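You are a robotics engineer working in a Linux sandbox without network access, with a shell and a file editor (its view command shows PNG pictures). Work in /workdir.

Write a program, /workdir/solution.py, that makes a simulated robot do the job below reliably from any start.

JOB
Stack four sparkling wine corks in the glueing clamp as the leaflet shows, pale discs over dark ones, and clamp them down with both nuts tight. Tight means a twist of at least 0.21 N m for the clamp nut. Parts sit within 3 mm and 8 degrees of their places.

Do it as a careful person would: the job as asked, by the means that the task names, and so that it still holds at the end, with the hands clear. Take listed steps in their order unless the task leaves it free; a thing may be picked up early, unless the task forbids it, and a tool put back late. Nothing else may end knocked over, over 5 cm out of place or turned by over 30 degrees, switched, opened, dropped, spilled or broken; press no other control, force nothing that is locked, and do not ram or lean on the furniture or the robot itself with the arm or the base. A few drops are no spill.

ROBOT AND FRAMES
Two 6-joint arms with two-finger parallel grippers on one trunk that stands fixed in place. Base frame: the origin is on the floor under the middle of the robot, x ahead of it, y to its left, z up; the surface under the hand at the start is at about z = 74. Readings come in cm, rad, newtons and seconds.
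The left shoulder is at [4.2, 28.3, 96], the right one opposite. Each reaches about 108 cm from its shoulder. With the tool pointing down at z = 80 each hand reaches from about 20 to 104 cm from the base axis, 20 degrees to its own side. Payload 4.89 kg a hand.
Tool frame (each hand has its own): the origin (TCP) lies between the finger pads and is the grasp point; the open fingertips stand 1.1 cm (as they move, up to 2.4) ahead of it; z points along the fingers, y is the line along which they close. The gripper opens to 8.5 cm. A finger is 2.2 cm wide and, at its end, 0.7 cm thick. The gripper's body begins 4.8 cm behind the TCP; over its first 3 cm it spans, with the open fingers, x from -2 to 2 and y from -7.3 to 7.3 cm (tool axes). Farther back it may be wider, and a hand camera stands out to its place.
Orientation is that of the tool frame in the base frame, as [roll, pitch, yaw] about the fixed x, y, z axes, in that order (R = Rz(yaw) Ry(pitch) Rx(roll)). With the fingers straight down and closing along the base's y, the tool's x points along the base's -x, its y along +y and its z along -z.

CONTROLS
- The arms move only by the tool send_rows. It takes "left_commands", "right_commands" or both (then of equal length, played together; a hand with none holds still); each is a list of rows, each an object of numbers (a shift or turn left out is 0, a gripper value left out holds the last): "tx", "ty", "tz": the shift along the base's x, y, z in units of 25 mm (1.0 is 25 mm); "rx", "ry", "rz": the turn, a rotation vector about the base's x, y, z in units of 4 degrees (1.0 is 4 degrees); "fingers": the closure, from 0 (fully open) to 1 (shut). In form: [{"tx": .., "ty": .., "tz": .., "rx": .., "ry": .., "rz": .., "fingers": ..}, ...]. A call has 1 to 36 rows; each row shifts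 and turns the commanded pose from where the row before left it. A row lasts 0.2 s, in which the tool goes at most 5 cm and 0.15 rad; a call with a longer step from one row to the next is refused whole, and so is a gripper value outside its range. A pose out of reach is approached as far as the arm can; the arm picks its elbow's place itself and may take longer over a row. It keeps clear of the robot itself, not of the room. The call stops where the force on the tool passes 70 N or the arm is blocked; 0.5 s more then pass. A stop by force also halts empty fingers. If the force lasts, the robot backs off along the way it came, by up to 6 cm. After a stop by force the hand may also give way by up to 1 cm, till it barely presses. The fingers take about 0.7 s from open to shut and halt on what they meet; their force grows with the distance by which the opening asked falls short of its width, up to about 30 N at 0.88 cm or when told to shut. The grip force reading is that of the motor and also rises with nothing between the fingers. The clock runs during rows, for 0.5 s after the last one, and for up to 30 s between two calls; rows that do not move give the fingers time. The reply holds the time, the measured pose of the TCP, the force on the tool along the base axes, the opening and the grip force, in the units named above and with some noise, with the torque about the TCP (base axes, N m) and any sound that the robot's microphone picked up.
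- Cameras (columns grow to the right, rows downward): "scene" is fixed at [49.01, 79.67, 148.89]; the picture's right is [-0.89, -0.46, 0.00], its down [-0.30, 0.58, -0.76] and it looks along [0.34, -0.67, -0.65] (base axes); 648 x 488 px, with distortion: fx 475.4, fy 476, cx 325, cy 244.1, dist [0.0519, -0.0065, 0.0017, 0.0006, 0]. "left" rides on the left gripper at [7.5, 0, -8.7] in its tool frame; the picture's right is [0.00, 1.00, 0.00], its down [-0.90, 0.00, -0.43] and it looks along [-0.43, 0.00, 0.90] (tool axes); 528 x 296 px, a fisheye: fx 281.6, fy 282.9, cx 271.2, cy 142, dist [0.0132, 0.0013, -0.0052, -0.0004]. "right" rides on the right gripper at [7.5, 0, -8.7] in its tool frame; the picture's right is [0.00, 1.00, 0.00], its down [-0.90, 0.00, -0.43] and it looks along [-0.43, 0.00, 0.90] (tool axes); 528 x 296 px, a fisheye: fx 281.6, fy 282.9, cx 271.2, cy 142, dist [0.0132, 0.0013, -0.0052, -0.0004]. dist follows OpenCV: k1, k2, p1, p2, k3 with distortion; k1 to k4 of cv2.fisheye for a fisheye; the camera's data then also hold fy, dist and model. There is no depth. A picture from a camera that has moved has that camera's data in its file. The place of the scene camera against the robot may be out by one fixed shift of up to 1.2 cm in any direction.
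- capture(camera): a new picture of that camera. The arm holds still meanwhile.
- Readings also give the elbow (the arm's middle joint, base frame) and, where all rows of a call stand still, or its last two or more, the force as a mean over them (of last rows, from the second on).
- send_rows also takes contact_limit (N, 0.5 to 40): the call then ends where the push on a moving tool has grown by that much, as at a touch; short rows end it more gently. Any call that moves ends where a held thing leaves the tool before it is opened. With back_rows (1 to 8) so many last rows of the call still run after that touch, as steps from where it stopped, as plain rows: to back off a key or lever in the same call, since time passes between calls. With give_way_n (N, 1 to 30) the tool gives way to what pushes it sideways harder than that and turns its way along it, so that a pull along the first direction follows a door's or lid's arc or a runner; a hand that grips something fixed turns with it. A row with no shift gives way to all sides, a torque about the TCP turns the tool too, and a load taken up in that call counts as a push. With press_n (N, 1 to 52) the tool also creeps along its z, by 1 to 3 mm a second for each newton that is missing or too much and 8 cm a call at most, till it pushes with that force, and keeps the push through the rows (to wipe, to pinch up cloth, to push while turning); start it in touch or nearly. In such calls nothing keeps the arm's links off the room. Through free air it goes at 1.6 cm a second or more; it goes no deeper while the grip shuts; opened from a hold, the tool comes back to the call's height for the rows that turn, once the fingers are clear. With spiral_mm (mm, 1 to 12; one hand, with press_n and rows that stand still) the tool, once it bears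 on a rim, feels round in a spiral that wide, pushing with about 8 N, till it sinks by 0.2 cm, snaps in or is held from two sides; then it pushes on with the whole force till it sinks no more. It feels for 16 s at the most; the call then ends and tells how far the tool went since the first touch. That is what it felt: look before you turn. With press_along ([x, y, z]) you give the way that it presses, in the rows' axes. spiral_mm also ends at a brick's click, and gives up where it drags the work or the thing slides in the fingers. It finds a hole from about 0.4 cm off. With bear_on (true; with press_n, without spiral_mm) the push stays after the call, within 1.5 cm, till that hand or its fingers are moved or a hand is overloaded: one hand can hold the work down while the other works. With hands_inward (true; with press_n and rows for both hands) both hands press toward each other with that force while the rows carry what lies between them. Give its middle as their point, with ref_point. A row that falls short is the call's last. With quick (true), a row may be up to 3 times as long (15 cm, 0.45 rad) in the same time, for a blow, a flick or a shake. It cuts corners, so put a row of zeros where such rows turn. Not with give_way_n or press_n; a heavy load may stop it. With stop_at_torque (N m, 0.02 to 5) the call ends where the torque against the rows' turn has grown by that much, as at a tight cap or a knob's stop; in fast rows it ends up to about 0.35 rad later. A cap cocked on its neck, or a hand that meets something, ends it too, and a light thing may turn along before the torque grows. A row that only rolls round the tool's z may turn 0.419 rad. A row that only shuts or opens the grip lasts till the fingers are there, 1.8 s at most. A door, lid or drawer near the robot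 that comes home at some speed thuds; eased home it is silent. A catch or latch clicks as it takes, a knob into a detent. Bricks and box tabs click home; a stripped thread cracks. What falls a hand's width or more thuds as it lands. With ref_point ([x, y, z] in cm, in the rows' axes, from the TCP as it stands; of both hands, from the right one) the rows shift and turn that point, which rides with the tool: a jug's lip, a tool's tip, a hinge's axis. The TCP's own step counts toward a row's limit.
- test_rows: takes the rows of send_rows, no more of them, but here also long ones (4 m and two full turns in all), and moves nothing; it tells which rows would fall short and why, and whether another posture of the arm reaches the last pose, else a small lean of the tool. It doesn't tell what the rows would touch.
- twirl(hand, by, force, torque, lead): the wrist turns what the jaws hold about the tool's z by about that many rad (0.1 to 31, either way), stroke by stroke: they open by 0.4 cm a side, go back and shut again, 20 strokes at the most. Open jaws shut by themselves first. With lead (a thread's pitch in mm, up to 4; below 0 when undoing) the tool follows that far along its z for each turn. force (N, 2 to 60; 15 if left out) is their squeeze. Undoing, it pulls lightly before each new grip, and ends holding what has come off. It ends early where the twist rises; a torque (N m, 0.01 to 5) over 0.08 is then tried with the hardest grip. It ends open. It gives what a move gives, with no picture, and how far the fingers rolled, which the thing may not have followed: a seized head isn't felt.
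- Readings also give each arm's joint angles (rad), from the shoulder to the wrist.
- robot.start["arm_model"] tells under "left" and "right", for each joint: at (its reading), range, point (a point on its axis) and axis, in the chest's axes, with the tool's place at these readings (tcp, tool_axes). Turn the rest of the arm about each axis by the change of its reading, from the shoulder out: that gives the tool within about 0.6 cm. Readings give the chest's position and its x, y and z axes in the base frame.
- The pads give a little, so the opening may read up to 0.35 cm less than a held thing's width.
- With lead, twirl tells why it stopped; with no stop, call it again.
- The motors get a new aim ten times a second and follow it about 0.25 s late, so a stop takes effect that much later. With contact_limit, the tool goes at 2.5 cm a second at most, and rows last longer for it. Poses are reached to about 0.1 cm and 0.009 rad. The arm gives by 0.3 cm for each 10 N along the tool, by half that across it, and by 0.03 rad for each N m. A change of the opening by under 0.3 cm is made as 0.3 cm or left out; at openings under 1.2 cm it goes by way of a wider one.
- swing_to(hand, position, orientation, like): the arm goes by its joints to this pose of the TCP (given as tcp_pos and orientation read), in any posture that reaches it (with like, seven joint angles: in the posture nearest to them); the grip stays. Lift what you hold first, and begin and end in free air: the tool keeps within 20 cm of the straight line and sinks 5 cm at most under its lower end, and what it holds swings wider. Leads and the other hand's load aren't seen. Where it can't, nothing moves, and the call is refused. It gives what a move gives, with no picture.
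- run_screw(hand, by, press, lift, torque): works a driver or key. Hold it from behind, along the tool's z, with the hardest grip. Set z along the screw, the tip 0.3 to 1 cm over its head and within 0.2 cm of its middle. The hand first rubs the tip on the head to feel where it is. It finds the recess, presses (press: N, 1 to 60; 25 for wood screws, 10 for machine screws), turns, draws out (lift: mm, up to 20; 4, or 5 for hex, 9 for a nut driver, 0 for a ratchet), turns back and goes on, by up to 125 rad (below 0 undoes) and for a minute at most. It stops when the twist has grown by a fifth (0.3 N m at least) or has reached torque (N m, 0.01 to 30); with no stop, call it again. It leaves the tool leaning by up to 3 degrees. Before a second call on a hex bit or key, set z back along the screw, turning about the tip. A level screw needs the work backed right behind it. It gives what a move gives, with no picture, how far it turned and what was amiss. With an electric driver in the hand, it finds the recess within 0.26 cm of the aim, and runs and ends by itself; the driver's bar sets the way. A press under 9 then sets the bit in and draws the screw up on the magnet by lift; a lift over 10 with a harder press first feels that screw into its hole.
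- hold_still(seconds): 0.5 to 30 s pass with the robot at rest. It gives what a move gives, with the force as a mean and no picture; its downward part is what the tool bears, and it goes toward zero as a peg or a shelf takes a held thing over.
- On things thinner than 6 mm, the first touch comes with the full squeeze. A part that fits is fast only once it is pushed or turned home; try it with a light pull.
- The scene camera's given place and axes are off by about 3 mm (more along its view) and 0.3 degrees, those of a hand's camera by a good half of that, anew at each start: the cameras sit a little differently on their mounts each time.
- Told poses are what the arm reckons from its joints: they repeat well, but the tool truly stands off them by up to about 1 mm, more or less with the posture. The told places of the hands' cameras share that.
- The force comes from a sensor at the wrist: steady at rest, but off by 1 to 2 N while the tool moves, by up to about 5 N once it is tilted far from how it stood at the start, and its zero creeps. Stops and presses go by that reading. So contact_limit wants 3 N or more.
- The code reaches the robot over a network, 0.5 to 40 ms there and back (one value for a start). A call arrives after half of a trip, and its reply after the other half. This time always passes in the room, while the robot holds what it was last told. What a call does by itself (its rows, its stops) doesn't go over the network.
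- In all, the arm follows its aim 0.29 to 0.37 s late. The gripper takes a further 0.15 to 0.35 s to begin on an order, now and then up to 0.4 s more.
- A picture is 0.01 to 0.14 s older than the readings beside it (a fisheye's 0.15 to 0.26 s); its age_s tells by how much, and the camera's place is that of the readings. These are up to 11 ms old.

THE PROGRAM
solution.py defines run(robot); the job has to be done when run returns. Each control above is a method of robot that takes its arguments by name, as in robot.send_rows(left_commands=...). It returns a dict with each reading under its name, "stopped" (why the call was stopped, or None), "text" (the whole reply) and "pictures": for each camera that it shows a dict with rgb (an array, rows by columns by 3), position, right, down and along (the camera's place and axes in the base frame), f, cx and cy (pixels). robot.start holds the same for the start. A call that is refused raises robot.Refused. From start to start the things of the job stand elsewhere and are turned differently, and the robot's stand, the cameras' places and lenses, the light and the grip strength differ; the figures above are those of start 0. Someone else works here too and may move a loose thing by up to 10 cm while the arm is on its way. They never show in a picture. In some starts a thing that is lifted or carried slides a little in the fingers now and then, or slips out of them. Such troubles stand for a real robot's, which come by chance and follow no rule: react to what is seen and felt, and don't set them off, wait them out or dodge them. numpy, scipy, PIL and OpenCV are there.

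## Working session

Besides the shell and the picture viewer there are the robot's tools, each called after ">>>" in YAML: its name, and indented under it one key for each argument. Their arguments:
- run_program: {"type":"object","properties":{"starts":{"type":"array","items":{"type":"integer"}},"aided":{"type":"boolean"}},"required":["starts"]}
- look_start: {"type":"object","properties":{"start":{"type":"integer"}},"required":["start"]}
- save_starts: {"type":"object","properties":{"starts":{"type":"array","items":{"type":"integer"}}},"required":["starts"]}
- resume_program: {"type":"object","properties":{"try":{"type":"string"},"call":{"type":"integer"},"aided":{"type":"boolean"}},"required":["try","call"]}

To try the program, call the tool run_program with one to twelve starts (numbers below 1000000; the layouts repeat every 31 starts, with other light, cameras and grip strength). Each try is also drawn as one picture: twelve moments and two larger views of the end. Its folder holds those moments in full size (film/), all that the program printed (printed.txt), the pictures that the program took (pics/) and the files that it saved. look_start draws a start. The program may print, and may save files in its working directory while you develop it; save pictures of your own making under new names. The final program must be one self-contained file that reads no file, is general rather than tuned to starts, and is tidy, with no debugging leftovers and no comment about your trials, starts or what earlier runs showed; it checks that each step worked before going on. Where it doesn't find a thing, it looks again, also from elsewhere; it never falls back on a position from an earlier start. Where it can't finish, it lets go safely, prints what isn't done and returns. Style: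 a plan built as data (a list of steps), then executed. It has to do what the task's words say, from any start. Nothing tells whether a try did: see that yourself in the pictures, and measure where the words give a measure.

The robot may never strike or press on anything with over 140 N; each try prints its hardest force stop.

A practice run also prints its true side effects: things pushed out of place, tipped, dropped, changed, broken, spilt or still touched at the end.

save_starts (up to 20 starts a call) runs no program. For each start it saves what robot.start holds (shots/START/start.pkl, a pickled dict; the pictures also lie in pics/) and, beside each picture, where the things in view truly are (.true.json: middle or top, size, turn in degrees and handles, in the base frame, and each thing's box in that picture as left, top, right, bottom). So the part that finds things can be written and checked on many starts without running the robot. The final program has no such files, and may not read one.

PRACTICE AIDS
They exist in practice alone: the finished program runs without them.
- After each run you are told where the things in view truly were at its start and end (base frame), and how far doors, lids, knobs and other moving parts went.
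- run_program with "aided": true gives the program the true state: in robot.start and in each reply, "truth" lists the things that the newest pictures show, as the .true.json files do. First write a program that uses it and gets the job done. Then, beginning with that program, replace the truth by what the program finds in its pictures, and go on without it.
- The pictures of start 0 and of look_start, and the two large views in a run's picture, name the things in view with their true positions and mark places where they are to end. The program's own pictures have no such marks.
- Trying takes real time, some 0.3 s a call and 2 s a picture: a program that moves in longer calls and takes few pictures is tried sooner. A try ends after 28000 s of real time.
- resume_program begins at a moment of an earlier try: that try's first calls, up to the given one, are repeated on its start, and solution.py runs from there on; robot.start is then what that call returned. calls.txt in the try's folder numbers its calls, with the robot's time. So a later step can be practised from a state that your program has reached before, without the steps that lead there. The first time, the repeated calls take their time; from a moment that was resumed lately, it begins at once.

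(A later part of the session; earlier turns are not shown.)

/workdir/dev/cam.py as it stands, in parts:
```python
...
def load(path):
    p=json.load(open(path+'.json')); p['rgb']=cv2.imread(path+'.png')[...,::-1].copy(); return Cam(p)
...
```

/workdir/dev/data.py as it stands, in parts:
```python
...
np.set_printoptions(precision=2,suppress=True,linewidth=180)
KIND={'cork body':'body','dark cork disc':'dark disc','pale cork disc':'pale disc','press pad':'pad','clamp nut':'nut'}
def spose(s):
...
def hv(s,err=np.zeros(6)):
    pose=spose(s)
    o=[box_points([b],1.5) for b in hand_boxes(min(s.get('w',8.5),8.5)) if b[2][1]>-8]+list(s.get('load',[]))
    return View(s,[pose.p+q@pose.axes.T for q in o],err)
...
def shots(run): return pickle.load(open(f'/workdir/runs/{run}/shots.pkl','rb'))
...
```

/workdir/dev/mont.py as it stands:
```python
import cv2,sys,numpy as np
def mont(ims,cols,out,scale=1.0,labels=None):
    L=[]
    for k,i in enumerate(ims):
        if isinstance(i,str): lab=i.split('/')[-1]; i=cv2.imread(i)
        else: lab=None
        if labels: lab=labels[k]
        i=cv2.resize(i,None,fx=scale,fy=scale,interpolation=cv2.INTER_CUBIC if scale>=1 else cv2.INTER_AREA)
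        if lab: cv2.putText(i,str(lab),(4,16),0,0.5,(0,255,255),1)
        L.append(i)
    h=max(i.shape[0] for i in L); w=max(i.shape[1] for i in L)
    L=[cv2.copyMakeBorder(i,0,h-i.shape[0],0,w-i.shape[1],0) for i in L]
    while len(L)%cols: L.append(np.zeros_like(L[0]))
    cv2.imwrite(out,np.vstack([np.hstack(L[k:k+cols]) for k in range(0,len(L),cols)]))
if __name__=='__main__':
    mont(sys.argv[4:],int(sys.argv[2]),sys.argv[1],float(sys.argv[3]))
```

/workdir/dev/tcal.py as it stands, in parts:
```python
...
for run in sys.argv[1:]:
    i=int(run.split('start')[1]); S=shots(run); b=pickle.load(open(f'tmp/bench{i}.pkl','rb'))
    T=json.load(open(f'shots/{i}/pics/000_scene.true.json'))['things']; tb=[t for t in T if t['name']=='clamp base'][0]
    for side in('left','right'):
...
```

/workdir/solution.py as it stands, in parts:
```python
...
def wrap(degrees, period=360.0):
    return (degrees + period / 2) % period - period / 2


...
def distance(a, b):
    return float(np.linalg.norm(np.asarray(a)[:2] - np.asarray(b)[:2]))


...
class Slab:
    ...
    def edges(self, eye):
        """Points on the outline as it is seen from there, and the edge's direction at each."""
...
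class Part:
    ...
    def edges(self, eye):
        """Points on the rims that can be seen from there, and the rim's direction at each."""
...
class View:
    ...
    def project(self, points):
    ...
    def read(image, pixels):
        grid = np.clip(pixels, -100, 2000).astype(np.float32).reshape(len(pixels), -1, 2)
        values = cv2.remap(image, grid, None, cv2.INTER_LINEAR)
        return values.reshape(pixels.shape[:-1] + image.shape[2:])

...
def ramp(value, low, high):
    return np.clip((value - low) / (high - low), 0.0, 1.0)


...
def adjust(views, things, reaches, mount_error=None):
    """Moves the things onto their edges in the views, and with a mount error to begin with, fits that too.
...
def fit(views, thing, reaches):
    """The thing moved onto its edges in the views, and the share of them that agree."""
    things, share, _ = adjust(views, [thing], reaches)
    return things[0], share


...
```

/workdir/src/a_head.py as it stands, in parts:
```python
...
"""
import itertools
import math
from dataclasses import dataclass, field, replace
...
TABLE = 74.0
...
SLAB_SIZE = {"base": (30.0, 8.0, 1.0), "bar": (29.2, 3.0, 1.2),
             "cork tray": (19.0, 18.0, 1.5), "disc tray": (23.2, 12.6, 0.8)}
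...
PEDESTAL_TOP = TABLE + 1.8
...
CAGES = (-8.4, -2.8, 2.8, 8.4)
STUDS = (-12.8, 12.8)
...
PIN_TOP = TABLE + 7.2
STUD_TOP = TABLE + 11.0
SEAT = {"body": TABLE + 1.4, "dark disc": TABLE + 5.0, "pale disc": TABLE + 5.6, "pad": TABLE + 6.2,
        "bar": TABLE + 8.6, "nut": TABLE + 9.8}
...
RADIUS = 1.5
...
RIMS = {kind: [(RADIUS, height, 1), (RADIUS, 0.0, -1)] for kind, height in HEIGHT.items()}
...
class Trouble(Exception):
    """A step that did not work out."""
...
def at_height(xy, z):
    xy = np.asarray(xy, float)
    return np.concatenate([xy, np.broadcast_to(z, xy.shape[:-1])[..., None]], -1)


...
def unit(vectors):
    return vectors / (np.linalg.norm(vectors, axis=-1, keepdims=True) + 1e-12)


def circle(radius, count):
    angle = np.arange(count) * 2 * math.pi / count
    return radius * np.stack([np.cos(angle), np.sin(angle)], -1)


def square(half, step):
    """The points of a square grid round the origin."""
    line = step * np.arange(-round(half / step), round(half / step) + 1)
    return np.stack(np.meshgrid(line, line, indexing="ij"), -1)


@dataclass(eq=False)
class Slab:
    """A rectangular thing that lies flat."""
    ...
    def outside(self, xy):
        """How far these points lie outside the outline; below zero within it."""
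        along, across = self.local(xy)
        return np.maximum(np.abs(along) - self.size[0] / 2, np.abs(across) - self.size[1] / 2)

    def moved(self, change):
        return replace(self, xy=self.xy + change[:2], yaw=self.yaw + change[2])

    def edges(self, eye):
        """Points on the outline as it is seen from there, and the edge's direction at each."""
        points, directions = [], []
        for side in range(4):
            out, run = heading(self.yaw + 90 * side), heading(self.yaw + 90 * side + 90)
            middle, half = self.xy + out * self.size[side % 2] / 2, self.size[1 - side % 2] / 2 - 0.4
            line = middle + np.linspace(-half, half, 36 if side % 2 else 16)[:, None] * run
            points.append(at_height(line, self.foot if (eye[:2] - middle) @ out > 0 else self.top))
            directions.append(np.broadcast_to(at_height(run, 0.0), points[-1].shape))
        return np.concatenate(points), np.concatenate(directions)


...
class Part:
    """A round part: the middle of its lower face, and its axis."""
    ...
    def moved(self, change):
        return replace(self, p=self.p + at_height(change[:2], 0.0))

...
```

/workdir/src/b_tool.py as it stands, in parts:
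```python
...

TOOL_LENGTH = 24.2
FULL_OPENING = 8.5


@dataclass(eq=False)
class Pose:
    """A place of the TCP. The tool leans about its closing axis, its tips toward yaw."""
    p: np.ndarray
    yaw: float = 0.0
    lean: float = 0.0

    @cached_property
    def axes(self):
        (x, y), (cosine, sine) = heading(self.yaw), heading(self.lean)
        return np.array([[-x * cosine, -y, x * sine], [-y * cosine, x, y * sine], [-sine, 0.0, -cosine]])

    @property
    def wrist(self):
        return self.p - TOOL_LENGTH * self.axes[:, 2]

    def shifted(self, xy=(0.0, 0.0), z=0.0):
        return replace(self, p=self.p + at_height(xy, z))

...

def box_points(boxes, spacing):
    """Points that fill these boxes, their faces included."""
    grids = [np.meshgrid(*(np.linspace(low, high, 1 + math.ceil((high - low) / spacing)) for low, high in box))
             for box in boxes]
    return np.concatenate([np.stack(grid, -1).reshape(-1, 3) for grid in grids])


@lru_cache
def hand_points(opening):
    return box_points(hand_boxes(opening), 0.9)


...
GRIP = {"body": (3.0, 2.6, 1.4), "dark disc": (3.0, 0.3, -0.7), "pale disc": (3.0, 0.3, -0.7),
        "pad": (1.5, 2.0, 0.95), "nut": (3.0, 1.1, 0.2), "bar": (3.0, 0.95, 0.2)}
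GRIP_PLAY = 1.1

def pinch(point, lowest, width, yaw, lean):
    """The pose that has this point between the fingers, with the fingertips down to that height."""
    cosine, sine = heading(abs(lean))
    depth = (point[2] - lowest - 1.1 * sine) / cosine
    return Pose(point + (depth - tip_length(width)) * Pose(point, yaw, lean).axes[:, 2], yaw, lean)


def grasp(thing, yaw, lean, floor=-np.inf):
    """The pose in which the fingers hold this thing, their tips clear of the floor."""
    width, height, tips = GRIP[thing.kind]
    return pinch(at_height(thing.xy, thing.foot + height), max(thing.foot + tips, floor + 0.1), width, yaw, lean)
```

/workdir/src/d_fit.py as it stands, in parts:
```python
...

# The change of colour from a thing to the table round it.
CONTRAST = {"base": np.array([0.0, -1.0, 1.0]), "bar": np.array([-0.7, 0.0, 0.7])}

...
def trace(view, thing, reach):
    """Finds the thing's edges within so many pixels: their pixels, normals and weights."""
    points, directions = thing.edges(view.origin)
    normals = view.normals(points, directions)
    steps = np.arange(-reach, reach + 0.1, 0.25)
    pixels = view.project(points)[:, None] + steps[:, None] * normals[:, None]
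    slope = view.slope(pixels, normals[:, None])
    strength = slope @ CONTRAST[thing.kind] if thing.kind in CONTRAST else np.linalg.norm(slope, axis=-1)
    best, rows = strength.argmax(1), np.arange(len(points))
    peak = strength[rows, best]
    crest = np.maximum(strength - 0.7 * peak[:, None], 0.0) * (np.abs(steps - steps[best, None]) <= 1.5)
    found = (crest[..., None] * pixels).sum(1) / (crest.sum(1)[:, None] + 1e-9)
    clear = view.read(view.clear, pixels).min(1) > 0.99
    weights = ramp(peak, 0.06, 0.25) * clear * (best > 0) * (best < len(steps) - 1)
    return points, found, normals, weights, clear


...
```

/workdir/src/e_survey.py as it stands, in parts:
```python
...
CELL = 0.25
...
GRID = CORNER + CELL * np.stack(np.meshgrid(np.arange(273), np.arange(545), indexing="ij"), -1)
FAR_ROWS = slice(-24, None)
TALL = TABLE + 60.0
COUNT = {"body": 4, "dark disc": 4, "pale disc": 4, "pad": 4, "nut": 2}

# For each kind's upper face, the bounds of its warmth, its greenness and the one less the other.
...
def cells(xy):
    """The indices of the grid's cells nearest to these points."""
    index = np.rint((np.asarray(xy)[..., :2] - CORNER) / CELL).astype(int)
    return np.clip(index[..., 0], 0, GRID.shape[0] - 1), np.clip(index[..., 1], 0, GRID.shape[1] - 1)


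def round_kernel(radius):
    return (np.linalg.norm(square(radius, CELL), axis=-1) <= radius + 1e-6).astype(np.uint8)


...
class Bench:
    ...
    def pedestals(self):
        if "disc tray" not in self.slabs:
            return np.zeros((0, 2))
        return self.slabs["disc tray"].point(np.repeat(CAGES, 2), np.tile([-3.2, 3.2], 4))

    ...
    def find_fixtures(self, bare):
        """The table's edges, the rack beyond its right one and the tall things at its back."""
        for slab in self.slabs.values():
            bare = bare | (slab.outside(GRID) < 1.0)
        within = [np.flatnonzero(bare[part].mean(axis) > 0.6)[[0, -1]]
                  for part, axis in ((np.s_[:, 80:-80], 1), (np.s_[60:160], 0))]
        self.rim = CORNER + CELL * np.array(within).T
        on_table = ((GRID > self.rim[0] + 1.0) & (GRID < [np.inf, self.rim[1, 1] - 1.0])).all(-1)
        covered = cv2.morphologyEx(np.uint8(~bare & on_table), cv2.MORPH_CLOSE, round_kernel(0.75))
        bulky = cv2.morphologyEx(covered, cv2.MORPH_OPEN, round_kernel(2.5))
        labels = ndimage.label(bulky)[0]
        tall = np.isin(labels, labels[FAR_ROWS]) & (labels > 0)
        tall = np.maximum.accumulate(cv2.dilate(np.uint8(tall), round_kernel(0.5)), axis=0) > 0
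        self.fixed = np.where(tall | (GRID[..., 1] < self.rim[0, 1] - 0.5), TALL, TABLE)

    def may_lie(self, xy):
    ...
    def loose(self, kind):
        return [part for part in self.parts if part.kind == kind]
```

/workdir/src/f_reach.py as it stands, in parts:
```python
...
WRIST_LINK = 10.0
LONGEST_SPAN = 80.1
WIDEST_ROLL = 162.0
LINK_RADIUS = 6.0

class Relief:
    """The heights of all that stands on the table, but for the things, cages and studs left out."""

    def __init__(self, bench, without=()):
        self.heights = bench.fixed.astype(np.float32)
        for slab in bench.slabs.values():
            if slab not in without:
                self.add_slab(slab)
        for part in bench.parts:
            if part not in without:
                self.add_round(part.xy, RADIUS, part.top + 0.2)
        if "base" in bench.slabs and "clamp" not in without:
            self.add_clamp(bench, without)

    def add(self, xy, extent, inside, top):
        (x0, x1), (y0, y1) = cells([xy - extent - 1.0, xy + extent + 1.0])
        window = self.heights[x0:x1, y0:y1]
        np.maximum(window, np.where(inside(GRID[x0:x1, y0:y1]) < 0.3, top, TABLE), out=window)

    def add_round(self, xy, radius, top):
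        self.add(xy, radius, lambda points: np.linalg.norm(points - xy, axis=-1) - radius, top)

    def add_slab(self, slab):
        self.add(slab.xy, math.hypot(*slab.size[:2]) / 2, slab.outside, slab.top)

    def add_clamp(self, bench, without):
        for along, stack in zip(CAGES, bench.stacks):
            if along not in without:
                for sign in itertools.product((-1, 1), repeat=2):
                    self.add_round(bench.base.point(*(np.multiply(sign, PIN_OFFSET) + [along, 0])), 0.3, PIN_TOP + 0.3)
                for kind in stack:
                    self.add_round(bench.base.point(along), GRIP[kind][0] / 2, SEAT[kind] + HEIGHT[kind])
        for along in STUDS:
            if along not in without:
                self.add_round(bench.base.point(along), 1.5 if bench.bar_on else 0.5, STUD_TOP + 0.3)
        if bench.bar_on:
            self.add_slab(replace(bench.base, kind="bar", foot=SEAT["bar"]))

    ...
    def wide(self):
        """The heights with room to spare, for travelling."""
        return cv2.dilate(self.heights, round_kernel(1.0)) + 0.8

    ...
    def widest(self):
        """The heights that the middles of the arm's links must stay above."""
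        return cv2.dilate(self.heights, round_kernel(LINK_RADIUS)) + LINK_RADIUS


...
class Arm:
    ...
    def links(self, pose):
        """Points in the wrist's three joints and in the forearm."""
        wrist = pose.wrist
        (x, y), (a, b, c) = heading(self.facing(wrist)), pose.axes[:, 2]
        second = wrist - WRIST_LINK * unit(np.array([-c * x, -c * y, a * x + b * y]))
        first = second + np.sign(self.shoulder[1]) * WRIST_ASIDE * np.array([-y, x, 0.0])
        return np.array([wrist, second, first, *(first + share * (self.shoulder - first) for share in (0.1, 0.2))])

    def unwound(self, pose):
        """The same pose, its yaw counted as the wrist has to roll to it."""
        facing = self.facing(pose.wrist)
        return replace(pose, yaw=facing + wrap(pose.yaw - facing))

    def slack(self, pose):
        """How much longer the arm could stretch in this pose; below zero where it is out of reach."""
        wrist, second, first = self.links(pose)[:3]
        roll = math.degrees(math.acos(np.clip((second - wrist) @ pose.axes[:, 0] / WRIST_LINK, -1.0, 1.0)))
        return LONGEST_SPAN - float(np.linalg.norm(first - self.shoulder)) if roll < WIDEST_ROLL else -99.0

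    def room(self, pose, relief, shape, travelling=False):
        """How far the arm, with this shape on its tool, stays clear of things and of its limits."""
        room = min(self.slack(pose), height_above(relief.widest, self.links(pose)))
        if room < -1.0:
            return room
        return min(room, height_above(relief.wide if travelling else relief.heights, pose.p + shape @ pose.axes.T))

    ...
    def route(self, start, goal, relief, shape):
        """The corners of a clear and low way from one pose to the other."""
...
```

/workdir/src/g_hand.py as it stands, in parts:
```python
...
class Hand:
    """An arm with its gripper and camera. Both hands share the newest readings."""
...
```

View /workdir/tmp/a.png

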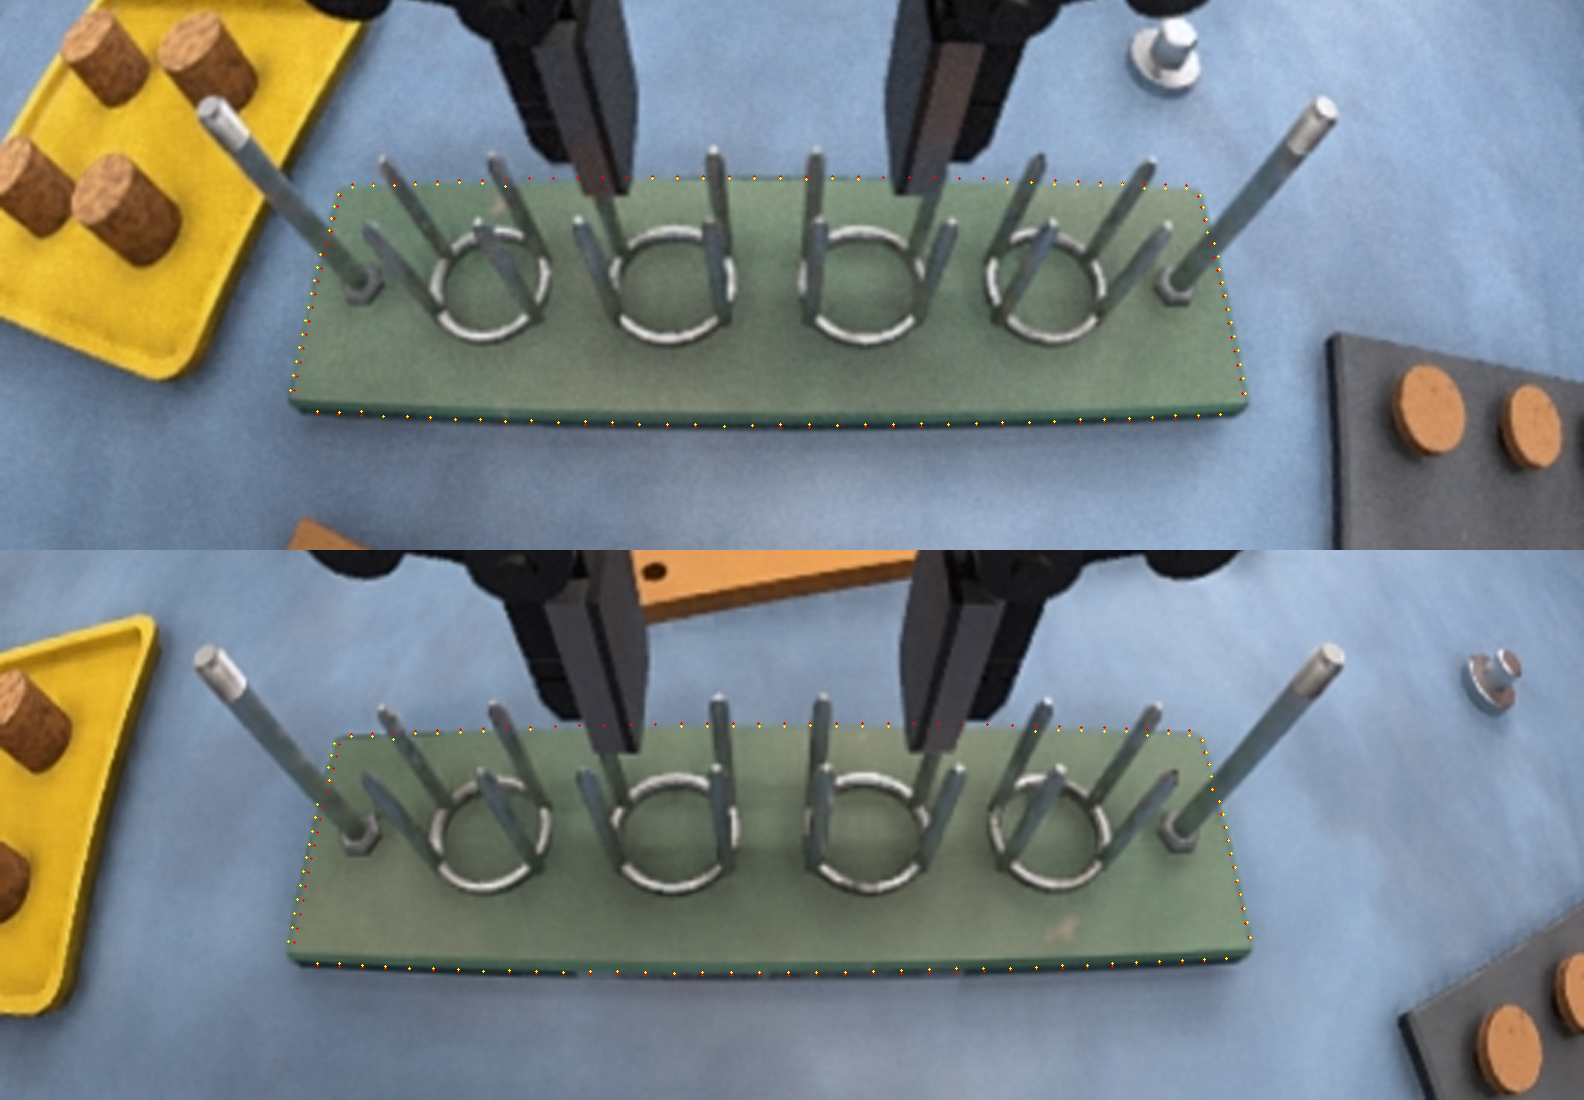

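```bash
cd /workdir && cat > tmp/t.py <<'EOF'
import sys; sys.path.insert(0,'dev')
from data import *
import solution as so, os
D=[]
if not os.path.exists('tmp/cal.pkl'):
  for run in sorted(glob.glob('runs/017*')):
    i=int(run.split('start')[1]); S=shots(run[5:]); b=pickle.load(open(f'tmp/bench{i}.pkl','rb'))
    T=json.load(open(f'shots/{i}/pics/000_scene.true.json'))['things']; tb=[t for t in T if t['name']=='clamp base'][0]
    for side in('left','right'):
        s=[x for x in S[6:] if x['cam']==side]; V=[hv(x) for x in s[:4]]
        P=[p for p in b.parts if distance(p.xy,s[0]['tcp'])<9 and p.kind in(('body',) if side=='left' else('dark disc','pale disc'))]
        P2,share,err=adjust(V,P,(8,4,2,2),np.zeros(6))
        D.append((i,side,err,s[4:],b.base,tb))
  pickle.dump(D,open('tmp/cal.pkl','wb'))
D=pickle.load(open('tmp/cal.pkl','rb'))
for side in('left','right'): print(side,np.mean([d[2]*[1,1,1,1e3,1e3,1e3] for d in D if d[1]==side],0),np.std([d[2]*[1,1,1,1e3,1e3,1e3] for d in D if d[1]==side],0))
W={(d[0],d[1]):[hv(x,d[2]) for x in d[3]] for d in D}
def mk(ctop,cfoot):
    def trace(view, thing, reach):
        points, directions = thing.edges(view.origin)
        normals = view.normals(points, directions)
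        steps = np.arange(-reach, reach + 0.1, 0.25)
        pixels = view.project(points)[:, None] + steps[:, None] * normals[:, None]
        slope = view.slope(pixels, normals[:, None])
        C=np.where((points[:,2]==thing.foot)[:,None],cfoot,ctop)
        strength=(slope*C[:,None]).sum(-1)
        best, rows = strength.argmax(1), np.arange(len(points))
        peak = strength[rows, best]
        crest = np.maximum(strength - 0.7 * peak[:, None], 0.0) * (np.abs(steps - steps[best, None]) <= 1.5)
        found = (crest[..., None] * pixels).sum(1) / (crest.sum(1)[:, None] + 1e-9)
        clear = view.read(view.clear, pixels).min(1) > 0.99
        weights = ramp(peak, 0.06, 0.25) * clear * (best > 0) * (best < len(steps) - 1)
        return points, found, normals, weights, clear
    return trace
L=[.3,.6,.1]
for ctop,cfoot in(([0,-1,1],[0,-1,1]),([0,0,1],[0,0,1]),([0,-1,1],L),([0,0,1],L),([0,-.5,1],[.5,.5,0]),(L,L)):
    so.trace=mk(np.array(ctop),np.array(cfoot))
    for side in('left','right'):
        E=[];P=[];SH=[]
        for i,sd,err,s,base,tb in D:
            if sd!=side or not s: continue
            each=[fit([w],base,(6,3,2)) for w in W[i,sd]]
            e=np.array([[*(q.xy-tb['centre'][:2]),wrap(q.yaw-tb['yaw'],180)] for q,_ in each])
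            E.append(e.mean(0)); P.append(e.std(0)); SH.append(min(sh for _,sh in each))
        print(ctop,cfoot,side,'mean',np.mean(E,0),'sd',np.std(E,0),'within',np.mean(P,0),'sh',np.mean(SH).round(2))
EOF
python3 tmp/t.py
```

```text
left [-0.02  0.08 -0.08 -3.44  0.06 -1.71] [0.1  0.13 0.19 2.2  1.37 2.25]
right [-0.02  0.05  0.13 -2.3  -2.68 -1.65] [0.1  0.1  0.28 2.08 1.99 2.74]
[0, -1, 1] [0, -1, 1] left mean [ 0.15  0.08 -0.02] sd [0.11 0.08 0.31] within [0.05 0.07 0.04] sh 0.8
[0, -1, 1] [0, -1, 1] right mean [ 0.23  0.17 -0.1 ] sd [0.18 0.12 0.39] within [0.08 0.1  0.11] sh 0.72
[0, 0, 1] [0, 0, 1] left mean [ 0.1   0.06 -0.03] sd [0.09 0.07 0.31] within [0.03 0.05 0.03] sh 0.81
[0, 0, 1] [0, 0, 1] right mean [ 0.13  0.12 -0.08] sd [0.14 0.11 0.38] within [0.06 0.09 0.06] sh 0.82
[0, -1, 1] [0.3, 0.6, 0.1] left mean [ 0.08  0.05 -0.03] sd [0.08 0.06 0.3 ] within [0.03 0.03 0.04] sh 0.9
[0, -1, 1] [0.3, 0.6, 0.1] right mean [ 0.12  0.11 -0.07] sd [0.14 0.1  0.39] within [0.05 0.05 0.07] sh 0.85
[0, 0, 1] [0.3, 0.6, 0.1] left mean [ 0.09  0.06 -0.02] sd [0.08 0.07 0.31] within [0.03 0.04 0.05] sh 0.82
[0, 0, 1] [0.3, 0.6, 0.1] right mean [ 0.12  0.11 -0.08] sd [0.14 0.11 0.39] within [0.06 0.08 0.07] sh 0.82
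[0, -0.5, 1] [0.5, 0.5, 0] left mean [ 0.09  0.05 -0.02] sd [0.08 0.07 0.31] within [0.03 0.04 0.05] sh 0.87
[0, -0.5, 1] [0.5, 0.5, 0] right mean [ 0.12  0.11 -0.08] sd [0.14 0.11 0.38] within [0.05 0.07 0.06] sh 0.84
[0.3, 0.6, 0.1] [0.3, 0.6, 0.1] left mean [ 0.12  0.06 -0.01] sd [0.09 0.08 0.31] within [0.04 0.05 0.05] sh 0.65
[0.3, 0.6, 0.1] [0.3, 0.6, 0.1] right mean [ 0.16  0.1  -0.07] sd [0.14 0.14 0.39] within [0.08 0.14 0.07] sh 0.68
```

```bash
cd /workdir
python3 - <<'EOF'
p='src/d_fit.py'; s=open(p).read()
s=s.replace('''# The change of colour from a thing to the table round it.
CONTRAST = {"base": np.array([0.0, -1.0, 1.0]), "bar": np.array([-0.7, 0.0, 0.7])}''','''# The change of colour from a thing to the table round it: at its upper edges, and at its foot.
CONTRAST = {"base": ([0.0, -1.0, 1.0], [0.3, 0.6, 0.1]), "bar": ([-0.7, 0.0, 0.7], [-0.7, 0.0, 0.7])}''')
s=s.replace('''    strength = slope @ CONTRAST[thing.kind] if thing.kind in CONTRAST else np.linalg.norm(slope, axis=-1)
''','''    if thing.kind in CONTRAST:
        strength = (slope * np.where(points[:, None, 2:] > thing.foot, *CONTRAST[thing.kind])).sum(-1)
    else:
        strength = np.linalg.norm(slope, axis=-1)
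''')
open(p,'w').write(s)

p='src/e_survey.py'; s=open(p).read()
s=s.replace('''        tall = np.maximum.accumulate(cv2.dilate(np.uint8(tall), round_kernel(0.5)), axis=0) > 0
        self.fixed = np.where(tall | (GRID[..., 1] < self.rim[0, 1] - 0.5), TALL, TABLE)
''','''        depth = CELL * np.maximum.accumulate(cv2.dilate(np.uint8(tall), round_kernel(0.5)), axis=0).cumsum(0)
        self.fixed = np.where(GRID[..., 1] < self.rim[0, 1] - 0.5, TALL, TABLE + LEAFLET_SLOPE * depth)
''').replace("TALL = TABLE + 60.0\n","TALL = TABLE + 60.0\nLEAFLET_SLOPE = 4.0\n")
open(p,'w').write(s)

p='src/a_head.py'; s=open(p).read()
s=s.replace('''    def edges(self, eye):
        """Points on the outline''','''    def body(self):
        """Points all over its faces."""
        local = box_points([[(-size / 2, size / 2) for size in self.size]], 0.6)
        return at_height(self.point(local[:, 0], local[:, 1]), local[:, 2] + (self.foot + self.top) / 2)

    def edges(self, eye):
        """Points on the outline''')
s=s.replace('''    def edges(self, eye):
        """Points on the rims that can be seen from there, and the rim's direction at each."""
        first = unit(np.cross(self.axis, [0.6, 0.8, 0.01]))
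        points, directions = [], []
        for radius, height, face in RIMS[self.kind]:
            out = circle(1.0, round(32 * radius)) @ np.array([first, np.cross(self.axis, first)])
''','''    def spokes(self, count):
        """Unit vectors all round its axis."""
        first = unit(np.cross(self.axis, [0.6, 0.8, 0.01]))
        return circle(1.0, count) @ np.array([first, np.cross(self.axis, first)])

    def body(self):
        """Points round its rims."""
        return np.concatenate([self.p + height * self.axis + radius * self.spokes(16)
                               for radius, height, _ in RIMS[self.kind]])

    def edges(self, eye):
        """Points on the rims that can be seen from there, and the rim's direction at each."""
        points, directions = [], []
        for radius, height, face in RIMS[self.kind]:
            out = self.spokes(round(32 * radius))
''')
s=s.replace('''@dataclass(eq=False)
class Slab:''','''def box_points(boxes, spacing):
    """Points that fill these boxes (each given by its x, y and z ranges), their faces included."""
    grids = [np.meshgrid(*(np.linspace(low, high, 1 + math.ceil((high - low) / spacing)) for low, high in box))
             for box in boxes]
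    return np.concatenate([np.stack(grid, -1).reshape(-1, 3) for grid in grids])


@dataclass(eq=False)
class Slab:''')
s=s.rstrip('\n')+'\n\n'
open(p,'w').write(s)
p='src/b_tool.py'; s=open(p).read()
a=s.index("def box_points("); b=s.index("@lru_cache")
s=s[:a]+s[b:]
s=s.replace("TOOL_LENGTH = 24.2\n","TOOL_LENGTH = 24.2\nCAMERA_PLACE = np.array([7.5, 0.0, -8.7])\nCAMERA_SIGHT = np.array([-0.43, 0.0, 0.9])\n")
s=s.replace('''def pinch(''','''def aimed(point, gap, yaw, lean):
    """The pose in which the hand's camera looks straight at this point from so far."""
    return Pose(point - Pose(point, yaw, lean).axes @ (CAMERA_PLACE + gap * CAMERA_SIGHT), yaw, lean)


def pinch(''')
open(p,'w').write(s)

p='src/f_reach.py'; s=open(p).read()
s=s.replace("LONGEST_SPAN = 80.1","LONGEST_SPAN = 80.6")
s=s.replace('''class Relief:''','''def grown(heights, radius):
    """The heights spread out by about this radius."""
    steps = round(radius / CELL)
    corners = round(0.414 * steps)
    heights = cv2.dilate(heights, np.ones((2 * corners + 1, 2 * corners + 1), np.uint8))
    return cv2.dilate(heights, round_kernel(CELL), iterations=steps - corners)


class Relief:''')
s=s.replace("cv2.dilate(self.heights, round_kernel(1.0)) + 0.8","grown(self.heights, 1.0) + 0.8").replace("cv2.dilate(self.heights, round_kernel(LINK_RADIUS))","grown(self.heights, LINK_RADIUS)")
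s=s.replace('''        if "base" in bench.slabs and "clamp" not in without:''','''        if "base" in bench.slabs and bench.base not in without:''').replace("< 0.3, top","< 0.4, top").replace("[along, 0])), 0.3, PIN_TOP + 0.3)","[along, 0])), 0.2, PIN_TOP + 0.2)").replace("1.5 if bench.bar_on else 0.5, STUD_TOP + 0.3)","1.5 if bench.bar_on else 0.4, STUD_TOP + 0.3)")
s=s.replace('''    @cached_property
    def wide(self):''','''    def add_arm(self, arm, pose):
        for point in (*arm.links(pose), pose.p, (pose.p + pose.wrist) / 2, pose.p + pose.axes @ CAMERA_PLACE):
            self.add_round(point[:2], LINK_RADIUS, TALL)
        return self

    @cached_property
    def wide(self):''')
open(p,'w').write(s)
EOF
cat > src/h_plan.py <<'EOF'

# ---------------------------------------------------------------- planning grasps

LEANS = (0, 10, -10, 20, -20, 27, -27, 34, -34, 41, -41, 47)
ALL_YAWS = tuple(range(0, 360, 10))
LOOK_RISE = 6.0
MOUTH_GAP = 1.4
NUT_START = SEAT["nut"] + 0.62
STUD_WIDTH = 0.8
RELAY_COST = 100.0


@dataclass(eq=False)
class Site:
    """A thing where it is to be taken or left: from how high, at which yaws, and what is no obstacle then."""
    thing: object
    rise: float
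    yaws: tuple
    without: tuple
    floor: float = -np.inf

    def pose(self, yaw, lean):
        """The grasp here with the yaw that is nearest to this one."""
        if self.yaws is not ALL_YAWS:
            yaw += min((wrap(suited - yaw) for suited in self.yaws), key=abs)
        return grasp(self.thing, yaw, lean, self.floor)


def table_site(thing):
    yaws = (thing.yaw, thing.yaw + 180) if thing.kind == "bar" else ALL_YAWS
    floor = TABLE + SLAB_SIZE["disc tray"][2] + 0.2 if thing.foot == PEDESTAL_TOP else thing.foot
    return Site(thing, LOOK_RISE, yaws, (thing,), floor)


def clamp_site(base, kind, along):
    """The fingers close across the base, so that they pass between the pins."""
    across = (base.yaw, base.yaw + 180)
    if kind == "bar":
        return Site(replace(base, kind=kind, foot=SEAT[kind]), STUD_TOP + MOUTH_GAP - SEAT[kind], across, ())
    foot, mouth, yaws = (NUT_START, STUD_TOP, ALL_YAWS) if kind == "nut" else (SEAT[kind], PIN_TOP, across)
    return Site(Part(kind, at_height(base.point(along), foot)), mouth + MOUTH_GAP - foot, yaws, (along,))


def stud_pinch(base, along, yaw, lean):
    """Low enough not to tip the base, and high enough for the stud's end to clear the palm."""
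    return pinch(at_height(base.point(along), STUD_TOP - 5.2), STUD_TOP - 6.6, STUD_WIDTH, yaw, lean)


def nut_pinch(base, along, yaw):
    return pinch(at_height(base.point(along), STUD_TOP), SEAT["nut"] + 0.25, 2 * RADIUS, yaw, 0.0)


def base_way(base, goal, count):
    change = np.array([*(goal.xy - base.xy), goal.yaw - base.yaw])
    return [base.moved(change * share) for share in np.linspace(0.0, 1.0, count)]


@dataclass(eq=False)
class Transfer:
    hand: Hand
    source: Site
    pick: Pose
    target: Site
    place: Pose
    cost: float


class Planner:
    """Finds hands and poses for the bench as it is now."""

    def __init__(self, bench, hands):
        self.bench, self.hands = bench, hands
        self.relief = lru_cache(None)(lambda *without: Relief(bench, without))
        self.grasps = lru_cache(None)(self.find_grasps)

    def clear(self, hand, pose, rise, width, relief):
        """Whether the open hand can come down to this pose from so high."""
        shape = hand_points(width + GRIP_PLAY)
        return all(hand.arm.room(pose.shifted(z=z), relief, shape) >= 0 for z in (rise, 0.0))

    def find_grasps(self, hand, site, lean):
        poses = (hand.arm.unwound(site.pose(yaw, lean)) for yaw in site.yaws)
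        width = GRIP[site.thing.kind][0]
        return [pose for pose in poses if self.clear(hand, pose, site.rise, width, self.relief(*site.without))]

    def direct(self, source, target, leans=LEANS):
        """The best way to take the thing straight to the target. It stays level, as the lean is kept."""
        found = []
        for lean, hand in itertools.product(leans, self.hands):
            if found and abs(lean) > min(transfer.cost for transfer in found):
                break
            picks = self.grasps(hand, source, lean) if self.grasps(hand, target, lean) else []
            places = self.grasps(hand, target, lean)
            strain = {pose: 5.0 * max(2.0 - hand.arm.slack(pose), 0.0) + max(abs(hand.arm.roll(pose)) - 120, 0) / 8
                      for pose in picks + places}
            found += [Transfer(hand, source, pick, target, place,
                               abs(lean) + strain[pick] + strain[place] + abs(pick.yaw - place.yaw) / 30)
                      for pick in picks for place in places]
        return min(found, key=lambda transfer: transfer.cost, default=None)

    def free_sites(self, thing, goal, keep_off=()):
        """Sites for the thing with room all round, those on the way to the goal first."""
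        relief = Relief(self.bench, (thing,))
        for slab in keep_off:
            relief.add_slab(slab)
        if "disc" in thing.kind:
            for xy in sorted(self.bench.pedestals(), key=lambda xy: distance(xy, goal)):
                if all(distance(xy, part.xy) > 3.5 for part in self.bench.parts):
                    yield table_site(Part(thing.kind, at_height(xy, PEDESTAL_TOP)))
        taken = grown(relief.heights, 2.5) > TABLE
        grid = GRID[::10, ::10][~taken[::10, ::10]]
        for xy in sorted(grid, key=lambda xy: distance(xy, thing.xy) / 2 + distance(xy, goal)):
            spot = replace(thing, xy=xy) if thing.kind == "bar" else Part(thing.kind, at_height(xy, TABLE))
            body = spot.body()[:, :2]
            if not taken[cells(body)].any() and ((body > self.bench.rim[0] + 3) & (body < self.bench.rim[1] - 3)).all():
                yield table_site(spot)

    def relay(self, source, goal, onward, keep_off=()):
        """A transfer to a free site from which it can go on; onward tells the cost of that."""
        best = None
        leans = [lean for lean in LEANS if any(self.grasps(hand, source, lean) for hand in self.hands)]
        for site in itertools.islice(self.free_sites(source.thing, goal, keep_off), 120):
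            site = replace(site, without=source.without)
            second = onward(site)
            first = second is not None and self.direct(source, site, leans)
            if first:
                first.cost += second + 25.0 * ("disc" in site.thing.kind and site.thing.foot == TABLE)
                best = min(best or first, first, key=lambda transfer: transfer.cost)
                if second < 12.0:
                    break
        if best is None:
            raise Trouble(f"the {source.thing.kind} is out of reach")
        return best

    def next_transfer(self, things, targets):
        """The next transfer for the first target, with the things shared out among all targets."""
        sources = [table_site(thing) for thing in things]
        offers = [[self.direct(source, target) for source in sources] for target in targets]
        costs = [[(offer.cost if offer else RELAY_COST) + distance(source.thing.xy, target.thing.xy) ** 2 / 500
                  for offer, source in zip(row, sources)] for row, target in zip(offers, targets)]
        chosen = dict(zip(*optimize.linear_sum_assignment(costs))).get(0, np.argmin(costs[0]))

        def onward(site):
            transfer = self.direct(site, targets[0])
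            return transfer and transfer.cost

        return offers[0][chosen] or self.relay(sources[chosen], targets[0].thing.xy, onward)

    def nut_pose(self, base, along):
        """The hand that best reaches this stud from straight above, and its pose there."""
        poses = {hand: nut_pinch(base, along, hand.arm.facing(base.point(along))) for hand in self.hands}
        hand = max(self.hands, key=lambda hand: hand.arm.slack(poses[hand]))
        return hand, poses[hand]

    def nut_slack(self, base):
        return min(hand.arm.slack(pose.shifted(z=2.5)) for hand, pose in (self.nut_pose(base, s) for s in STUDS))

    def stud_holds(self, way):
        """For each hand a stud, a yaw and a lean with which both can slide the base along this way."""
        def holds(hand, along):
            for lean, turn in itertools.product((0, 12, 22, 30, 37, 43), (0, 20, -20, 40, -40, 65, -65, 90, -90)):
                yaw = hand.arm.facing(way[0].point(along)) + turn
                first, last = (stud_pinch(base, along, yaw + base.yaw - way[0].yaw, lean) for base in (way[0], way[-1]))
                if all(self.clear(hand, pose, 7.5, STUD_WIDTH, relief) for pose, relief in zip((first, last), reliefs[along])):
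                    yield hand, along, yaw, lean, first

        after = copy.copy(self.bench)
        after.slabs = {**after.slabs, "base": way[-1]}
        reliefs = {along: (self.relief(along), Relief(after, (along,))) for along in STUDS}
        pairs = [pair for studs in (STUDS, STUDS[::-1])
                 for pair in itertools.product(*(itertools.islice(holds(*both), 8) for both in zip(self.hands, studs)))]
        for one, other in sorted(pairs, key=lambda pair: pair[0][3] + pair[1][3]):
            relief = Relief(self.bench, (other[1],)).add_arm(one[0].arm, one[4])
            if self.clear(other[0], other[4], 7.5, STUD_WIDTH, relief):
                return one[:4], other[:4]
        return None

    def base_move(self):
        """The shortest slide of the base that brings both studs within reach, and what lies in its way."""
        base = self.bench.base
        movable = [thing for thing in (*self.bench.parts, self.bench.slabs.get("bar")) if thing and thing.foot == TABLE]
        barred = grown(Relief(self.bench, (base, *movable)).heights, 1.0) > TABLE
        barred &= base.outside(GRID) > 0.0
        changes = [np.array([*shift, turn]) for shift in square(18.0, 1.0).reshape(-1, 2) for turn in range(-28, 29, 4)]
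        best = (np.inf, None, None)
        for length, change in sorted(((math.hypot(*c[:2]) + 0.15 * abs(c[2]), c) for c in changes), key=lambda e: e[0]):
            goal = base.moved(change)
            if length > best[0]:
                break
            if self.nut_slack(goal) < 1.5 or goal.body()[:, 0].min() < self.bench.rim[0, 0] + 2.0:
                continue
            way = base_way(base, goal, 8)
            if any(barred[cells(slab.body())].any() for slab in way):
                continue
            blocking = [thing for thing in movable if min(slab.outside(thing.body()[:, :2]).min() for slab in way[1:])
                        < min(1.5, base.outside(thing.body()[:, :2]).min() - 0.05)]
            cost = length + sum(12.0 if thing.kind == "bar" else 5.0 for thing in blocking)
            if cost < best[0]:
                best = (cost, goal, blocking)
        if best[1] is None:
            raise Trouble("there is no room to bring the clamp within reach")
        return best[1:]

    def slab_look(self, hand, slab):
        """A pose from which the hand sees the whole slab, as nearly from its side as may be."""
        middle, shape = at_height(slab.xy, slab.top), hand.shape(None if hand.held else FULL_OPENING)
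        options = itertools.product((25, 29, 34, 40), (0, 12, 25, 38), (0, 20, -20, 40, -40), (90, -90))
        for gap, lean, turn, side in sorted(options, key=lambda o: 2 * o[0] + o[1] / 2 + abs(o[2]) / 2):
            pose = hand.arm.unwound(aimed(middle, gap, slab.yaw + side + turn, lean))
            if abs(hand.arm.roll(pose)) < 125 and hand.arm.room(pose, self.relief(), shape, True) >= 0.3:
                return pose
        raise Trouble(f"the {hand.side} hand cannot get a look at the {slab.kind}")

EOF
python3 - <<'EOF'
p='/workdir/src/f_reach.py'; s=open(p).read()
s=s.replace('''    def unwound(self, pose):
        """The same pose, its yaw counted as the wrist has to roll to it."""
        facing = self.facing(pose.wrist)
        return replace(pose, yaw=facing + wrap(pose.yaw - facing))
''','''    def roll(self, pose):
        """About how far the wrist is rolled from its middle position."""
        return wrap(pose.yaw - self.facing(pose.wrist))

    def unwound(self, pose):
        """The same pose, its yaw counted as the wrist has to roll to it."""
        return replace(pose, yaw=self.facing(pose.wrist) + self.roll(pose))
''')
open(p,'w').write(s)
p='/workdir/src/a_head.py'; s=open(p).read()
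s=s.replace("import itertools\n","import copy\nimport itertools\n")
open(p,'w').write(s)
EOF
sh dev/build.sh; python3 dev/tsurvey.py $(cd runs; ls -d 006*) > tmp/o1.txt & python3 dev/tsurvey.py $(cd runs; ls -d 017*) >tmp/o2.txt; wait; awk '{printf "%s:%s/%s ", $1,$4,$6}' tmp/o1.txt tmp/o2.txt | cut -c1-400
cat > dev/tplan.py <<'EOF'
import sys; sys.path.insert(0,'dev')
from data import *
class Fake:
    def __init__(s,i): s.start=pickle.load(open(f'shots/{i}/start.pkl','rb'))
def tryroute(pl,t):
    h=t.hand; w=GRIP[t.source.thing.kind][0]
    a,b=t.pick.shifted(z=t.source.rise),t.place.shifted(z=t.target.rise)
    load=(t.source.thing.body()-t.pick.p)@t.pick.axes
    try:
        r=h.arm.route(a,b,pl.relief(t.source.thing),np.concatenate([hand_points(w),load]))
        L=sum(np.linalg.norm(q.p-p.p) for p,q in zip([a]+r,r))-np.linalg.norm(a.p-b.p)
        return '!' if L>15 else ''
    except Trouble: return 'NOROUTE'
def name(t): return f"{t.hand.side[0]}{t.pick.lean:.0f}"
def apply(b,t):
    th,new=t.source.thing,t.target.thing
    if th.kind=='bar': b.slabs['bar']=new
    else: b.parts=[new if p is th else p for p in b.parts]
for i in map(int,sys.argv[1:]):
    b=pickle.load(open(f'tmp/bench{i}.pkl','rb')); R=Fake(i); H=[Hand(R,s,dict(R.start)) for s in('left','right')]
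    out=f'{i}: '; t0=time.time()
    try:
        pl=Planner(b,H)
        if pl.nut_slack(b.base)<0:
            goal,blocking=pl.base_move(); way=base_way(b.base,goal,8)
            out+=f'MOVE {goal.xy-b.base.xy} {goal.yaw-b.base.yaw:.0f} '
            for th in blocking:
                t=Planner(b,H).relay(table_site(th),th.xy,lambda s:0.0,way); out+=f'clear {th.kind} {name(t)} '; apply(b,t)
            holds=Planner(b,H).stud_holds(way)
            out+=str(holds and [(round(y),l) for _,_,y,l in holds])+' '; b.slabs['base']=goal
        for kind,places in(('body',CAGES),('dark disc',CAGES),('pale disc',CAGES),('pad',CAGES),('bar',(0.,)),('nut',STUDS)):
            places=sorted(places,key=lambda a:-b.base.point(a)[1]); out+='| '
            for k,along in enumerate(places):
                things=lambda:[b.slabs['bar']] if kind=='bar' else b.loose(kind)
                if not things(): out+='none '; continue
                for n in range(3):
                    pl=Planner(b,H); targets=[clamp_site(b.base,kind,a) for a in places[k:]]
                    t=pl.next_transfer(things(),targets); out+=name(t)+tryroute(pl,t)
                    if t.target is targets[0]: pl.slab_look(t.hand,b.base); break
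                    out+='>P>' if t.target.thing.foot>75 else '>T>'; apply(b,t)
                out+=' '
                if kind=='bar': pl.slab_look(t.hand,b.slabs['bar']); del b.slabs['bar']; b.bar_on=True
                else:
                    b.parts.remove(t.source.thing)
                    if kind!='nut': b.stacks[CAGES.index(along)].append(kind)
    except Trouble as e: out+=f'TROUBLE {e}'
    print(out,f'{time.time()-t0:.0f}s',flush=True)
EOF
echo; python3 dev/tplan.py 0 1 2 3 4 5 6 7 8 9 10 11 > tmp/o1.txt 2>&1 & python3 dev/tplan.py 12 14 16 19 21 23 24 26 27 28 29 30; wait; cat tmp/o1.txt
```

```text
0:18/0.66 1:18/0.42 10:18/0.56 11:18/0.32 2:18/0.58 3:18/0.52 4:18/0.79 5:18/1.0 6:18/0.61 7:18/0.65 8:17/0.47 9:18/0.56 body:0.21/-0.01 dark:0.2/0.25 pale:0./0.06 pad:0.08/-0. nut:0.3/0.09 12:18/0.43 14:18/0.39 16:18/0.4 19:18/0.3 21:18/0.51 23:18/0.4 24:18/0.26 26:18/0.47 27:18/0.35 28:18/0.5 29:18/0.23 30:18/0.63 body:0.23/-0.02 dark:0.22/0.26 pale:0.07/0.01 pad:0.1/-0.01 nut:0.31/0.09 

12: | l0 l0 l0 l0 | l10 r-20 r0 r0 | l0 l10 r0 r0 | l0 r20 r-20 r20 | l0 | l0 l10  4s
14: | l0 l0 l0 l0 | l10 l20 r-20 r0 | l0 l10 l10 r0 | l0 l0 l0 l0 | l34 | l10 l0  3s
16: MOVE [-9. -5.] -12 [(-24, 12), (15, 30)] | l0 l0 l10 l20 | l10 l10 r10 r0 | l0 l10 r10NOROUTE r0 | l0 l20 r20 r0 | l10 | l0 l20  6s
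19: MOVE [-8.  6.] -28 [(-5, 0), (37, 30)] | l0 l0 l0 l0 | l0 l10 l20 l27 | l0 l0 l10 l20 | l0 l27 r34 r20 | l0 | l0 l47  7s
21: MOVE [-3.  1.] -16 [(0, 0), (19, 22)] | l0 l0 l0 l0 | l10 l20 r27 l27 | l0 l10 l20 l27 | l10 l0 r34 r20 | l0 | l0 l0  4s
23: TROUBLE there is no room to bring the clamp within reach 9s
24: MOVE [-6. -1.] -24 clear pad r0 [(-5, 0), (15, 22)] | l0 l0 l0 l10 | l20 l20 r20 r10 | l0 l10 l10 r10 | l0 r34 r20 r10 | l0 | l0 l10  14s
26: | l0 l0 l0 l0 | l0 l10 r-20 r10 | l0 l0 l20 r-10 | l0 l0 r-27 r10 | l41 | l20 TROUBLE the nut is out of reach 11s
27: MOVE [-2. -1.] -12 [(-7, 0), (34, 12)] | l0 l0 l-20 l0>T>r10 | l10 l10 r20 r0 | l0 l0 r20 r0 | l0 l0 r20 r34 | l10 | l0 l20  5s
28: MOVE [-6.  0.] 0 [(-46, 12), (34, 0)] | l0 l0 l0 l0 | l20 r20 r10 r0 | l10 l20 r10 r0 | l0 l0 r20 l0 | l0 | l10 l0  4s
29: MOVE [-5.  5.] 28 clear nut l10 None | l0 l0 l0 l0 | l0 l0 l10 r10 | l0 l0 l0 l10 | l10 l0 r27 r10 | l0 | l10 l0  10s
30: MOVE [-6.  1.] 0 [(-4, 12), (36, 12)] | l0 l0 l0 l0 | r10 r20 l10 l10 | r10 l0 l0 l10 | r10 r27 r34 l0 | r27 | l0 l0  3s
0: | l0 l0 l0 l0 | l0 l10 r0 r0 | l0 l10 r10 r0 | l-10 r34 r10 r0 | l0 | l0 l0  4s
1: | l0 l0 l0 l0 | r10 r0 r0 r0 | r10 r0 r0 r0 | l0 r20 r0 r0 | r0 | l0 l27  3s
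2: MOVE [-7.  3.] -28 clear nut l0 [(-2, 0), (17, 30)] | l0 l0 l0 l0 | l10 l20 r27 l27 | l0 l10 l10 l20 | l27 r-41 r27 r20 | l0 | l0 l0  15s
3: | l0 l0 l0 l0 | l10 r-10 r0 r0 | l0 r-10 r0 r0 | l10 r-20 r10 r0 | l0 | l0 l0  3s
4: | l0 l0 l0 l0 | l0 r-10 r0 r0 | l0 l0 r0 r10 | l10 r27 r0 r10 | l0 | l0 l10  4s
5: | l0 l0 l0 l0 | l20 r20 r10 r0 | l-10 r20 r10 r0 | l10 r20 r20 r0 | l0 | l0 l20  5s
6: | l0 l0 l0 l0 | l0 r10 r0 r0 | l0 r10 r0 r0 | l20 r20 r34 r0 | l0 | l0 l10  4s
7: MOVE [-2.  1.] -8 [(0, 0), (20, 12)] | l0 l0 l0 l0 | r27>T>l0 l20 l27 r0>T>l0 | l10 l10 l20 l27 | l0 l41 r34 r20 | l0 | l0 l0  5s
8: | l0 l0 l0 l0 | l0 l10 r10 r0 | l0 l0 l10 r0 | l-10 l0 r27 r10 | TROUBLE the bar is out of reach 4s
9: MOVE [-2.  0.] 24 clear pad l10 [(-53, 12), (29, 0)] | l0 l0 l0 l0 | r20 r0 r0 r0 | l0 r10 r0 r0 | l10 l0 r0 r34 | l0 | l0 l0  5s
10: MOVE [-1. -1.] -28 [(-9, 0), (37, 22)] | l0 l0 l0 l0 | l10 l20 r-10 r0 | l0 l10 r-10 r0 | l0 l0 r20 r10 | l0 | l0 l10  5s
11: | l0 l0 l0 l0 | l10 l10 r0 r0 | l0 l0 r0 r0 | l20 l34 r10 r-20 | l0 | l0 l10  4s
```

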